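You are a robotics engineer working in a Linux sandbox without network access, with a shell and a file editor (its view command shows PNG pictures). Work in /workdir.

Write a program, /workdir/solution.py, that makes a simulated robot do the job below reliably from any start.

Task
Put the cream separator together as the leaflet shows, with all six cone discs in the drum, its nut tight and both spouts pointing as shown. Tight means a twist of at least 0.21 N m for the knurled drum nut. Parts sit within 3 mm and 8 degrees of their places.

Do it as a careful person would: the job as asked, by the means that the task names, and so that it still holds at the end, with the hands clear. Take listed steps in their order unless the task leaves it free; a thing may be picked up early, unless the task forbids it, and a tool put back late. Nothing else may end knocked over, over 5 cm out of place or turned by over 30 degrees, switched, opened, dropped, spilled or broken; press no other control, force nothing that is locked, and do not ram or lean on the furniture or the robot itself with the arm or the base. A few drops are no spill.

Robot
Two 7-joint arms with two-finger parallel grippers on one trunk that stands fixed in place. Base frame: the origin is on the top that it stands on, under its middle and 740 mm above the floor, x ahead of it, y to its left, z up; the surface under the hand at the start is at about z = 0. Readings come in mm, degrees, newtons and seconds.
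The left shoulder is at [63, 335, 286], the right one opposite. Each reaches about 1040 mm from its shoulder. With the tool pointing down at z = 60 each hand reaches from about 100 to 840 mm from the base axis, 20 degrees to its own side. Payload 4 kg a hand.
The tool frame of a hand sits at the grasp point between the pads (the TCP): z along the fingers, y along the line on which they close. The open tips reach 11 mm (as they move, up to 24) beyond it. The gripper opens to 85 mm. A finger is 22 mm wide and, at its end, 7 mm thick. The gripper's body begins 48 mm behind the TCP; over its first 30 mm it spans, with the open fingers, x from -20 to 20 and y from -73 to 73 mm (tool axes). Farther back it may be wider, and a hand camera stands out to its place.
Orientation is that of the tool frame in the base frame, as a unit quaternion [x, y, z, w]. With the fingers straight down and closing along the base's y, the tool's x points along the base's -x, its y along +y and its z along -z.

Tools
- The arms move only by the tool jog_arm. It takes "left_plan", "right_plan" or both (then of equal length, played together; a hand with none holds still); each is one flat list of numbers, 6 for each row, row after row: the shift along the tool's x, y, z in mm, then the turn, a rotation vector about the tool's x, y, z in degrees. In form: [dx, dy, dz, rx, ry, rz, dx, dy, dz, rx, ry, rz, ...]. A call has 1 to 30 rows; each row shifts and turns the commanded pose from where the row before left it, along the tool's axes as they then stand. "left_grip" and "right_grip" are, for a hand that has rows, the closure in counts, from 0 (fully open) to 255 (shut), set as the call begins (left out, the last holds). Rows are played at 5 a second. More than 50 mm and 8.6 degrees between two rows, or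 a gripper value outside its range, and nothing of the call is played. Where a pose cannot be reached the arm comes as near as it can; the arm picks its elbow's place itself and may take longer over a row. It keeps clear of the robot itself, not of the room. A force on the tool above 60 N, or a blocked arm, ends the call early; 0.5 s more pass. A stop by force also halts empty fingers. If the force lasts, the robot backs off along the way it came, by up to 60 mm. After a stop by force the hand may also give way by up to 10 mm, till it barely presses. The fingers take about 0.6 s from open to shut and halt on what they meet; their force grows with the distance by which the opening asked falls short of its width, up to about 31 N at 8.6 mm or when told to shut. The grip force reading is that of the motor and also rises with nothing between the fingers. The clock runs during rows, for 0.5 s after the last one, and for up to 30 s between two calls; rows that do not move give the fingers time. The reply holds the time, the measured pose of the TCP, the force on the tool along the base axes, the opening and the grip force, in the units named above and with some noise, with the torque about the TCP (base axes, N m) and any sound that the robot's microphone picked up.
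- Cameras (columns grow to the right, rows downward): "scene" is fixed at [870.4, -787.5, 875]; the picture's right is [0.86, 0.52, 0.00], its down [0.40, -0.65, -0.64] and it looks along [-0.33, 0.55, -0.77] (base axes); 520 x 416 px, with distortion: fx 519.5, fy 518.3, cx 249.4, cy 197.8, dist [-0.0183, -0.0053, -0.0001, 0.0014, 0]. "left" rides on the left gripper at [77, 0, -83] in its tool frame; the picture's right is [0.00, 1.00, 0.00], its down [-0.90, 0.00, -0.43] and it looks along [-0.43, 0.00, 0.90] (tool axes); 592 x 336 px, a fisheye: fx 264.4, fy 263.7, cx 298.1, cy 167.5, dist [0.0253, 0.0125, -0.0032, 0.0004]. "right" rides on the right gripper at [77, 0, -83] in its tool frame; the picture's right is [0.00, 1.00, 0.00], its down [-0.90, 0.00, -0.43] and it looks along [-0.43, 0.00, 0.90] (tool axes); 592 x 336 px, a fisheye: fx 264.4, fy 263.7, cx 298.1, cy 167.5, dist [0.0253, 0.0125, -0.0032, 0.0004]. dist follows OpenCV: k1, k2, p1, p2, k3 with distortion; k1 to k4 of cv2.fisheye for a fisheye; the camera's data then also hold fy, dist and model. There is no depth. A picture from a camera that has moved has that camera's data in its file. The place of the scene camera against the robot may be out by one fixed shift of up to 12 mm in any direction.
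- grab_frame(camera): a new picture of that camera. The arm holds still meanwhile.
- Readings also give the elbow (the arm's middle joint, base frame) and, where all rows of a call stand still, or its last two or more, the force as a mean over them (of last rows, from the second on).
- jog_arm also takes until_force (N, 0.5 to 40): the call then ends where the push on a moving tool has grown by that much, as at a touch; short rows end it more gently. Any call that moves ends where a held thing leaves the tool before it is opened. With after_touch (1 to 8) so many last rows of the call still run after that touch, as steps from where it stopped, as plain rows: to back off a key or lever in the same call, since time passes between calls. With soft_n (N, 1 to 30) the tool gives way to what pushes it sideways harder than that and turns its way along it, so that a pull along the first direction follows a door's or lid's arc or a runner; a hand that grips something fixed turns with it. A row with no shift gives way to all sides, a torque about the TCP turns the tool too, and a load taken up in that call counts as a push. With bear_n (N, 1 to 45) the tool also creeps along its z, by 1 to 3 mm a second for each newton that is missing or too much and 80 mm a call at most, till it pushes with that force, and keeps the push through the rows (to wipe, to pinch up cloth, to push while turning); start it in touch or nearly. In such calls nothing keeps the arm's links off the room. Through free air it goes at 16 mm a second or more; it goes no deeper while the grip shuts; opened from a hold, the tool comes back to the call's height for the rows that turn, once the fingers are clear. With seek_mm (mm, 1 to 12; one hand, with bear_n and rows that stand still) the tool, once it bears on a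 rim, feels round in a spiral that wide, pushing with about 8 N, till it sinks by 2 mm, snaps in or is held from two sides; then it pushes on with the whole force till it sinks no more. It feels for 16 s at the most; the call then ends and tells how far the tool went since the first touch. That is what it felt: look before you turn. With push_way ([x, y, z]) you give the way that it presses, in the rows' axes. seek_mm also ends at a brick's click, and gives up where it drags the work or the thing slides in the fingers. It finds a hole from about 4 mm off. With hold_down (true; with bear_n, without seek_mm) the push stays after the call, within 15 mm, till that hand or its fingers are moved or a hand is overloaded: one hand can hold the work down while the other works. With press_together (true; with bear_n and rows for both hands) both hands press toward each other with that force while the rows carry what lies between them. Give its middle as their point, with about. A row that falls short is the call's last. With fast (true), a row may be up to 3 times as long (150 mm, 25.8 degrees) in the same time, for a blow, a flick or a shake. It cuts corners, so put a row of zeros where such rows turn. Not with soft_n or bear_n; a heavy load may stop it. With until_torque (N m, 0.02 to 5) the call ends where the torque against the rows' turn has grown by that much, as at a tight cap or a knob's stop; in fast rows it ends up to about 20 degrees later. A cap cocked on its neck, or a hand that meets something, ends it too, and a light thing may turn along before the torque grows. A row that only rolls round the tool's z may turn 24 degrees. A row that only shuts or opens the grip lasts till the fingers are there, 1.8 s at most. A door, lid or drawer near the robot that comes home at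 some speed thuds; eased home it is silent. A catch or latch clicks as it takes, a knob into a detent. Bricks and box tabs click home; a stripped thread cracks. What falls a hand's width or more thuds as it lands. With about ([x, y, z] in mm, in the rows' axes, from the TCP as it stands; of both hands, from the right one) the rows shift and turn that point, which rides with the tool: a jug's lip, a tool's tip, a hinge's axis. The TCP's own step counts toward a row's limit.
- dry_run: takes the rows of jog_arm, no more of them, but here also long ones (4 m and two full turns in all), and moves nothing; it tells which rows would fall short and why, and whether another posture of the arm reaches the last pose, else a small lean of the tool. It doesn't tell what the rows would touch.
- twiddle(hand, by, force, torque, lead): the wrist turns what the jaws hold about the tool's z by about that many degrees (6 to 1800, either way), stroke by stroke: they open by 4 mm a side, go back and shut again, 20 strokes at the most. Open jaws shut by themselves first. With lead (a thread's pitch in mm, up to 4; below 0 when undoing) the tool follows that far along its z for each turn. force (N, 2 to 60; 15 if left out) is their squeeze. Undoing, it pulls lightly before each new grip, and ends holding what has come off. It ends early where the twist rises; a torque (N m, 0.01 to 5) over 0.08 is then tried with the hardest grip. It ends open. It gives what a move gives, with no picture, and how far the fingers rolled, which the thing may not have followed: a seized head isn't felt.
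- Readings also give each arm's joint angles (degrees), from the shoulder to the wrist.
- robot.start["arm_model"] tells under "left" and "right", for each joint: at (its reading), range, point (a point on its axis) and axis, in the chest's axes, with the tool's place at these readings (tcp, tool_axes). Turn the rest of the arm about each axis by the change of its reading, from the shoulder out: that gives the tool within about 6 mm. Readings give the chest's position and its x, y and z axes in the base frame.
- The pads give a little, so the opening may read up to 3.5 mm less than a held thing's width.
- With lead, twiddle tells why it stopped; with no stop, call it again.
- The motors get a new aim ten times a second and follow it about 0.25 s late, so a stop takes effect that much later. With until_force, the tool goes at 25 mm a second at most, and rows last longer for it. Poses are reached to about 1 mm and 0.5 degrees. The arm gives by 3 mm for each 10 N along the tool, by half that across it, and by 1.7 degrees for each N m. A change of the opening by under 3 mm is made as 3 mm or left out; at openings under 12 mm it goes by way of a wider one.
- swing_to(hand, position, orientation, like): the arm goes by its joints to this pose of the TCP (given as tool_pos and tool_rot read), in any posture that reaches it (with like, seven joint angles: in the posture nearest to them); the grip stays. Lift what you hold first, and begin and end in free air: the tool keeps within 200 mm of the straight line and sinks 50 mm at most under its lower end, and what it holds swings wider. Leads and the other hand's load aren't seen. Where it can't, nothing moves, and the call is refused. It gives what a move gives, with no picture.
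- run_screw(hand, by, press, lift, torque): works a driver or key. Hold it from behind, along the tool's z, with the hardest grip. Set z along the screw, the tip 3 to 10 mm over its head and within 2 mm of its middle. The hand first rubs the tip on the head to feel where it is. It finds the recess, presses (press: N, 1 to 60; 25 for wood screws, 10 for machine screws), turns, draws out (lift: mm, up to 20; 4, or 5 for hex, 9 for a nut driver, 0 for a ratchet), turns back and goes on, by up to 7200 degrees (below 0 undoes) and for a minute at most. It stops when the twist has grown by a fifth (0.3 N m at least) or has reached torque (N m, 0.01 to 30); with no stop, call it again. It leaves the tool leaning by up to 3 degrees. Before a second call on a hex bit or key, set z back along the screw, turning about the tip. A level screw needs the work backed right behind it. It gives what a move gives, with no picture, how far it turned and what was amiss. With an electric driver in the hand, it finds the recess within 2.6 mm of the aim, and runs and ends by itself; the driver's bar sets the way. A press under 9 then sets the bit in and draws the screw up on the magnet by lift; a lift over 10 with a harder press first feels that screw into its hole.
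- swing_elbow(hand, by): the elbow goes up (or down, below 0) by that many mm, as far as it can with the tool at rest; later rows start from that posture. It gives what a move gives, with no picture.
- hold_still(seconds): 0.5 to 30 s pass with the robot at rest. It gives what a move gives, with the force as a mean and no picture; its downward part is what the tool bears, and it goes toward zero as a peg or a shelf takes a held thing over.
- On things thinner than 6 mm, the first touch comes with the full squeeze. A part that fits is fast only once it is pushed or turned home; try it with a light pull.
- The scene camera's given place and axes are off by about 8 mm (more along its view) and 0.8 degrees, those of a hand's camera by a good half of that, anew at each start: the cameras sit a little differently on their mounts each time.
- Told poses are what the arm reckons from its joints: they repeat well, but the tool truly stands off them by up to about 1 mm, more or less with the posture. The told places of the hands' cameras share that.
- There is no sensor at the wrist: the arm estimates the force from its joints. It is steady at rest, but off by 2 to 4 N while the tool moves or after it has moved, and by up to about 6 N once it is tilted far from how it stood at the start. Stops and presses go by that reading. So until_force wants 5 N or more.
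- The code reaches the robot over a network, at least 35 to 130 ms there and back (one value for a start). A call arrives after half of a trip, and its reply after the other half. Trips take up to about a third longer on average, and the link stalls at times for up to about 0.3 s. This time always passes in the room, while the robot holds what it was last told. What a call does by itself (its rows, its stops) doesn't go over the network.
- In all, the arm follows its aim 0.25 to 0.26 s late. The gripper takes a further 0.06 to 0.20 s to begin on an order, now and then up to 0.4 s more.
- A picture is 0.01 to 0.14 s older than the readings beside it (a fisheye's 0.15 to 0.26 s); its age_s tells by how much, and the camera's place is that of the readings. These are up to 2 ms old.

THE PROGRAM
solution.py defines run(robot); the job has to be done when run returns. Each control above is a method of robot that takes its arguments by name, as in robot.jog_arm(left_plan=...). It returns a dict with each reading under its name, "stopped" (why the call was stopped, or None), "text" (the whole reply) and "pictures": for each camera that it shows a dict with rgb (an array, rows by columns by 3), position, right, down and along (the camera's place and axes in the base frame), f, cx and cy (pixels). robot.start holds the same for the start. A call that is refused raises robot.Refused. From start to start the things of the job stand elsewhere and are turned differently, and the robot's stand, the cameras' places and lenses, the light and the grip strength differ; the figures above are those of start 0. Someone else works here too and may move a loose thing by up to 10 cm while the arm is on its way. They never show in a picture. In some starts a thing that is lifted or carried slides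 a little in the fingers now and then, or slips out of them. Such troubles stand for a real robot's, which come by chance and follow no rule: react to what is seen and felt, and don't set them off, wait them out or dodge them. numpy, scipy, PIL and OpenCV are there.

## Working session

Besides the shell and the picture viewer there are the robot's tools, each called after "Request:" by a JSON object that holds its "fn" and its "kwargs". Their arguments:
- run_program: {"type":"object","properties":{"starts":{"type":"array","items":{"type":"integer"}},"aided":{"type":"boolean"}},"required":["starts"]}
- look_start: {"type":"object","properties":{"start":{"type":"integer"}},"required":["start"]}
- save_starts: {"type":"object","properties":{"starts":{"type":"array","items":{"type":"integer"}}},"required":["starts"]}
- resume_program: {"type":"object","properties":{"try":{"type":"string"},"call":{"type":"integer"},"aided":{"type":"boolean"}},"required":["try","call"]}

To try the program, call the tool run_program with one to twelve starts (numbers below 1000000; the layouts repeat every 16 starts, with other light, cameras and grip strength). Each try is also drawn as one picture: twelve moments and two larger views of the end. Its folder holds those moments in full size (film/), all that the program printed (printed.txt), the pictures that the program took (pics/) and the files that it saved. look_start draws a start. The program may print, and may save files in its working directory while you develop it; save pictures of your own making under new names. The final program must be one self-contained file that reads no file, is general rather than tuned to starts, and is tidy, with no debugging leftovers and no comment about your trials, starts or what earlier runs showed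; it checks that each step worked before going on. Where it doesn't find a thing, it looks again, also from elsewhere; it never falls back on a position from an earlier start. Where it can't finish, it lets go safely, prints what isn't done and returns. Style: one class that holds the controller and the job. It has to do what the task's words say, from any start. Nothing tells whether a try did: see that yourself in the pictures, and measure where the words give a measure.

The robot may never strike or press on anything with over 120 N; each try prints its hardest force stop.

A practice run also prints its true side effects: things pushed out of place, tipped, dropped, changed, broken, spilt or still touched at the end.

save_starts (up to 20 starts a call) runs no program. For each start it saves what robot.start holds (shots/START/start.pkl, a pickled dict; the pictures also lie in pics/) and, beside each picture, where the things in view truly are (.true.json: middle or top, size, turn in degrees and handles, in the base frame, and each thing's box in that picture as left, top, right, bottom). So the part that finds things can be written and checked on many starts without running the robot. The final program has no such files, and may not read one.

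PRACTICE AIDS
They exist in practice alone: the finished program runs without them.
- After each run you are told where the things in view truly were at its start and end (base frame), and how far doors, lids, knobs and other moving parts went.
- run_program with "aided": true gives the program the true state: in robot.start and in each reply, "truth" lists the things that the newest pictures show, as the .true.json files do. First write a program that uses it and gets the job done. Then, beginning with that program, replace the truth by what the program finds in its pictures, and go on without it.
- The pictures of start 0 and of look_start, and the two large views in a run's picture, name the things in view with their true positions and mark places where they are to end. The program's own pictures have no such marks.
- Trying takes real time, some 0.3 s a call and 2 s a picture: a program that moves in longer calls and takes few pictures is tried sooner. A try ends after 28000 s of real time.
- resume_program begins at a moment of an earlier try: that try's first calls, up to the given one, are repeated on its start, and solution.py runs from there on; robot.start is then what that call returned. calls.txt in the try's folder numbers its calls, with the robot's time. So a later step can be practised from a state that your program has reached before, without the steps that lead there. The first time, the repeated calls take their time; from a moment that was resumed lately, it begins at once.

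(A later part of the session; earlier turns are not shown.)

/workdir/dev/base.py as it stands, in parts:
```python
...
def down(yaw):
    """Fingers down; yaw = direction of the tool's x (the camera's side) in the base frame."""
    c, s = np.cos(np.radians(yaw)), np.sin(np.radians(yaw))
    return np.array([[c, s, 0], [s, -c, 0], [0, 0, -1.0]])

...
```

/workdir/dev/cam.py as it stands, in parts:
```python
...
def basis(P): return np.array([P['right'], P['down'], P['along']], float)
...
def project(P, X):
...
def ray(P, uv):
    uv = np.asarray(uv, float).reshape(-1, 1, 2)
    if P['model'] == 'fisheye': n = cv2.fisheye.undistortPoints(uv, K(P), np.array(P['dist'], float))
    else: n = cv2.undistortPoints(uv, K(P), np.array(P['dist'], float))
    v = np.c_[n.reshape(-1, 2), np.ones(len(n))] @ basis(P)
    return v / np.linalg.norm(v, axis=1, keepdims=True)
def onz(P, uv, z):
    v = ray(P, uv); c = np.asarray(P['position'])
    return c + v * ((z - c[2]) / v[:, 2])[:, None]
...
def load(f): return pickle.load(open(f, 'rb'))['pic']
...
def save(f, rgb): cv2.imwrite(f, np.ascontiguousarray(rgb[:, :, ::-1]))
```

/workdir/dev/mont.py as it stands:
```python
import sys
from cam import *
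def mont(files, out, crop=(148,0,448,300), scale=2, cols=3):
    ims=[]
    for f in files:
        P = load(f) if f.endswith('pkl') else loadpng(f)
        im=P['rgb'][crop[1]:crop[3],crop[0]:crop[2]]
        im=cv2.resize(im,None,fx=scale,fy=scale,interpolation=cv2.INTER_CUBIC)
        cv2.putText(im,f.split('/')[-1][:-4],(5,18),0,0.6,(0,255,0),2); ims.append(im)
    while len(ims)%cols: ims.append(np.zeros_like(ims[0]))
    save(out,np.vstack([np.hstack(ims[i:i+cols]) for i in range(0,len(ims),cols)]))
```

View /workdir/v/a.png

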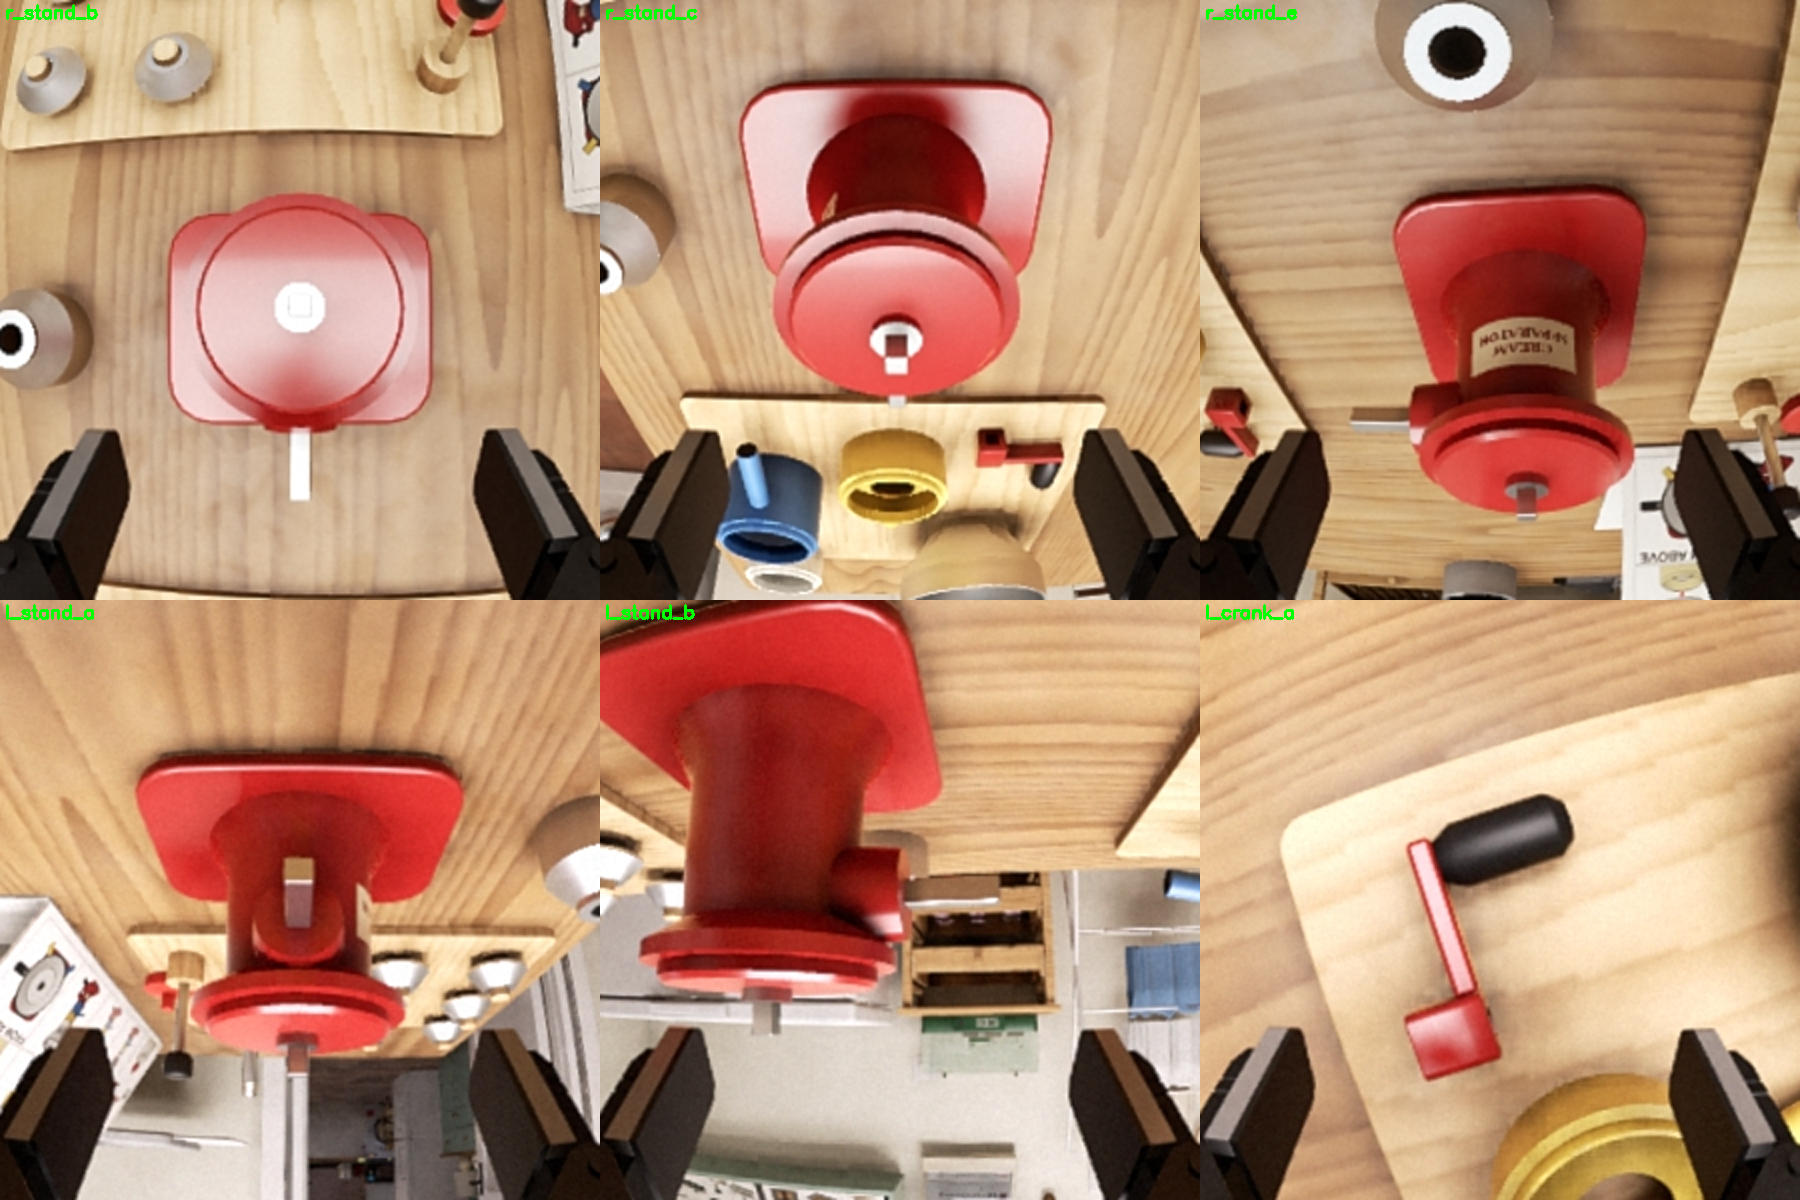

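View /workdir/v/b.png

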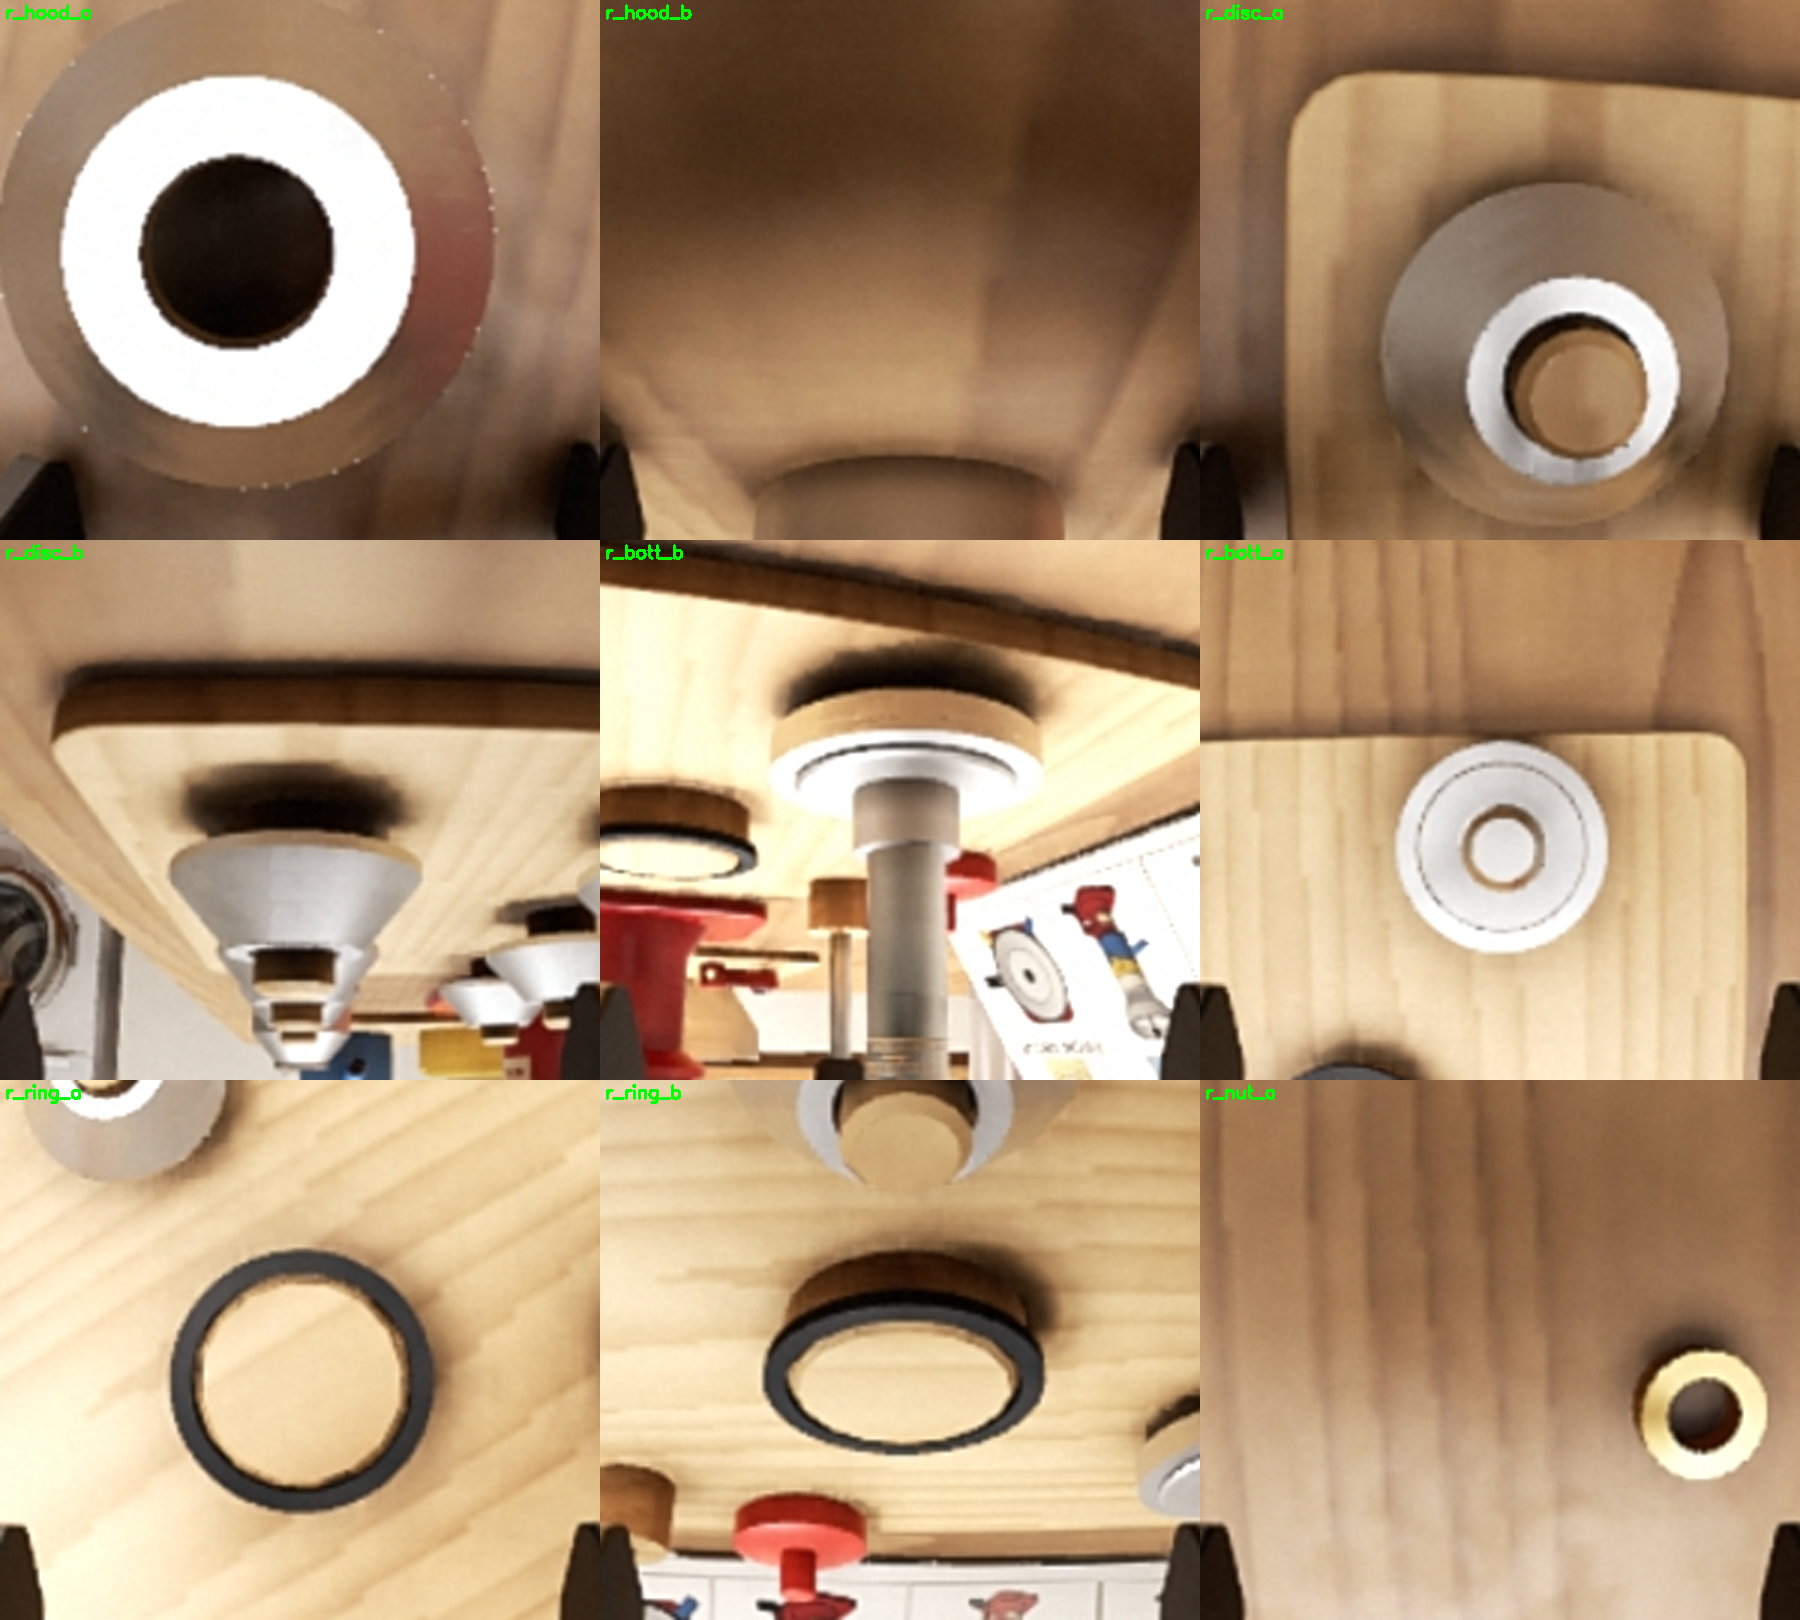

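```bash
cd /workdir/dev
python3 -c "
from mont import *
import glob
d='../runs/004_start4/'
seen={}
for f in sorted(glob.glob(d+'*.pkl')):
    for t in pickle.load(open(f,'rb'))['truth']:
        if t['name'] not in seen: seen[t['name']]=1; print(f[-14:],t)
mont([d+n+'.pkl' for n in 'r_tap_b r_tap_a r_bott_b l_tank_a l_tank_b l_cham_b l_yell_a l_spouts_b l_all_a l_crank_b l_blue_b r_crank_b'.split()],'../v/a.png',crop=(48,0,548,336),scale=1.25)
"
```

```text
t4/l_all_a.pkl {'name': 'separator stand', 'centre': [520.0, -75.0, 62.0], 'size': [142.0, 150.0, 124.0], 'yaw': 90.0, 'tilt': 0, 'foot_top_z': [0.0, 124.0]}
t4/l_all_a.pkl {'name': 'crank', 'centre': [423.0, 149.0, 21.0], 'size': [69.0, 22.0, 76.0], 'yaw': 88.0, 'tilt': 90, 'foot_top_z': [10.0, 32.0]}
t4/l_all_a.pkl {'name': 'drum bottom', 'centre': [470.0, -413.0, 52.0], 'size': [58.0, 58.0, 83.0], 'yaw': 47.0, 'tilt': 0, 'foot_top_z': [10.0, 93.0]}
t4/l_all_a.pkl {'name': 'sealing ring', 'centre': [515.0, -322.0, 24.0], 'size': [58.0, 58.0, 4.0], 'yaw': 90.0, 'tilt': 0, 'foot_top_z': [22.0, 26.0]}
t4/l_all_a.pkl {'name': 'cone disc', 'centre': [675.0, -406.0, 29.0], 'size': [48.0, 48.0, 16.0], 'yaw': 90.0, 'tilt': 0, 'foot_top_z': [21.0, 37.0]}
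t4/l_all_a.pkl {'name': 'drum hood', 'centre': [673.0, -75.0, 25.0], 'size': [58.0, 58.0, 49.0], 'yaw': 31.0, 'tilt': 0, 'foot_top_z': [0.0, 49.0]}
t4/l_all_a.pkl {'name': 'skim milk spout', 'centre': [632.0, 171.0, 44.0], 'size': [114.0, 125.0, 68.0], 'yaw': 38.0, 'tilt': 0, 'foot_top_z': [10.0, 78.0]}
t4/l_all_a.pkl {'name': 'cream spout', 'centre': [527.0, 180.0, 31.0], 'size': [114.0, 125.0, 42.0], 'yaw': 138.0, 'tilt': 0, 'foot_top_z': [10.0, 52.0]}
t4/l_all_a.pkl {'name': 'float chamber', 'centre': [653.0, 369.0, 31.0], 'size': [87.0, 87.0, 42.0], 'yaw': -144.0, 'tilt': 0, 'foot_top_z': [10.0, 52.0]}
t4/l_all_a.pkl {'name': 'float', 'centre': [410.0, -288.0, 24.0], 'size': [44.0, 44.0, 28.0], 'yaw': 84.0, 'tilt': 0, 'foot_top_z': [10.0, 38.0]}
t4/l_all_a.pkl {'name': 'milk tank', 'centre': [446.0, 314.0, 53.0], 'size': [148.0, 144.0, 85.0], 'yaw': 88.0, 'tilt': 0, 'foot_top_z': [10.0, 95.0]}
```

View /workdir/v/a.png

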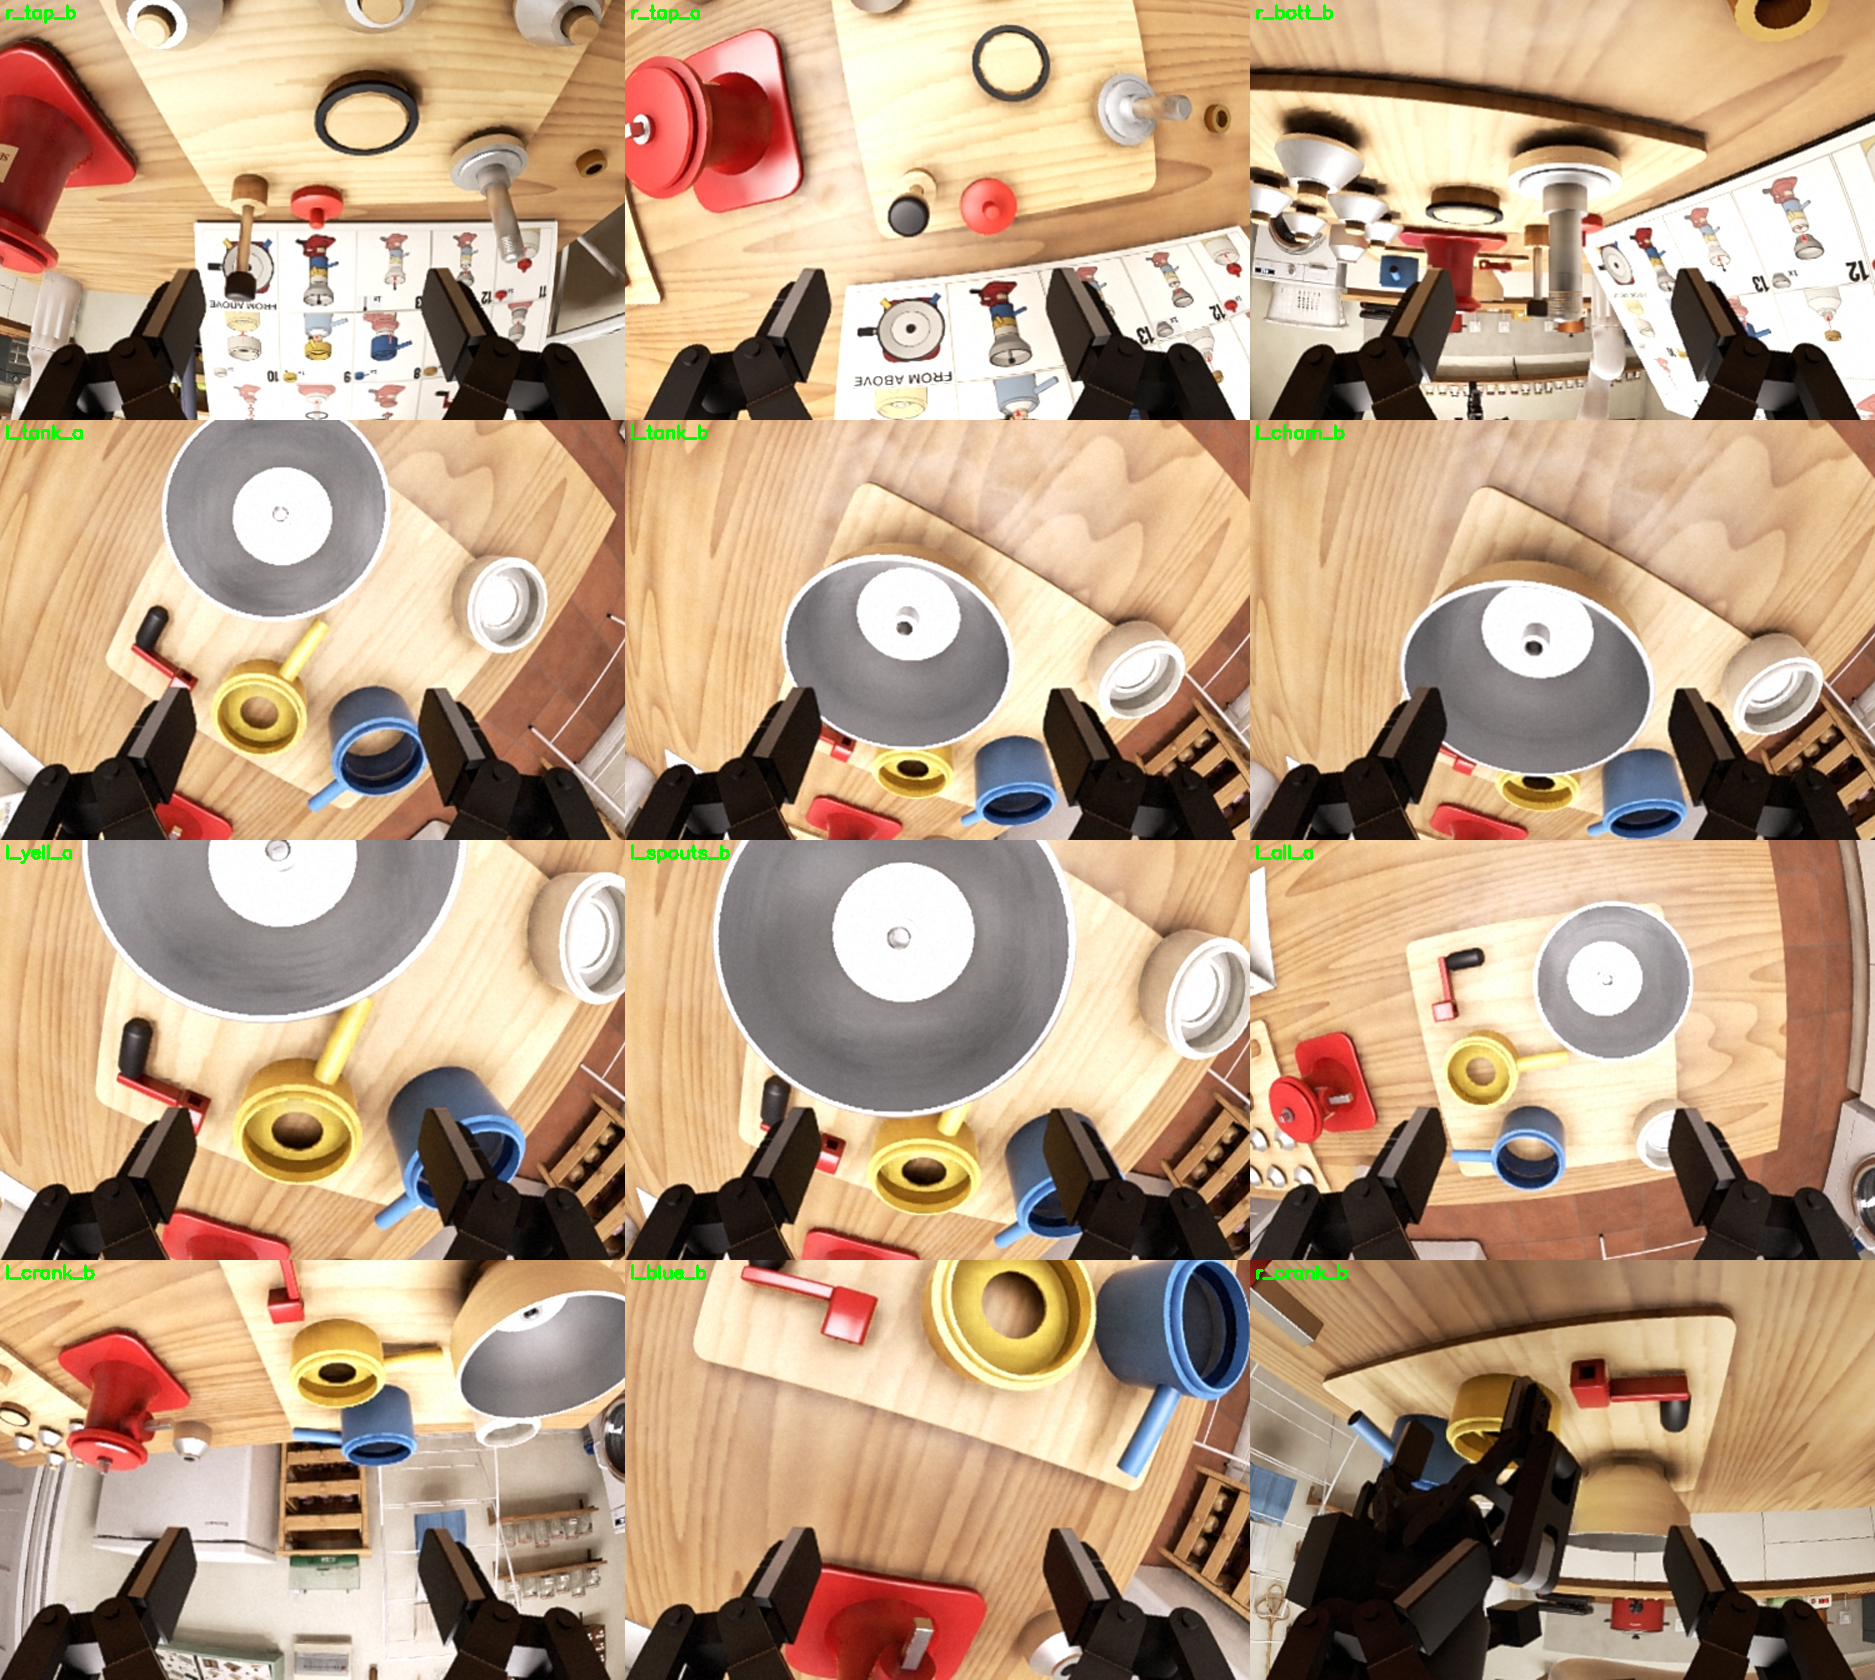

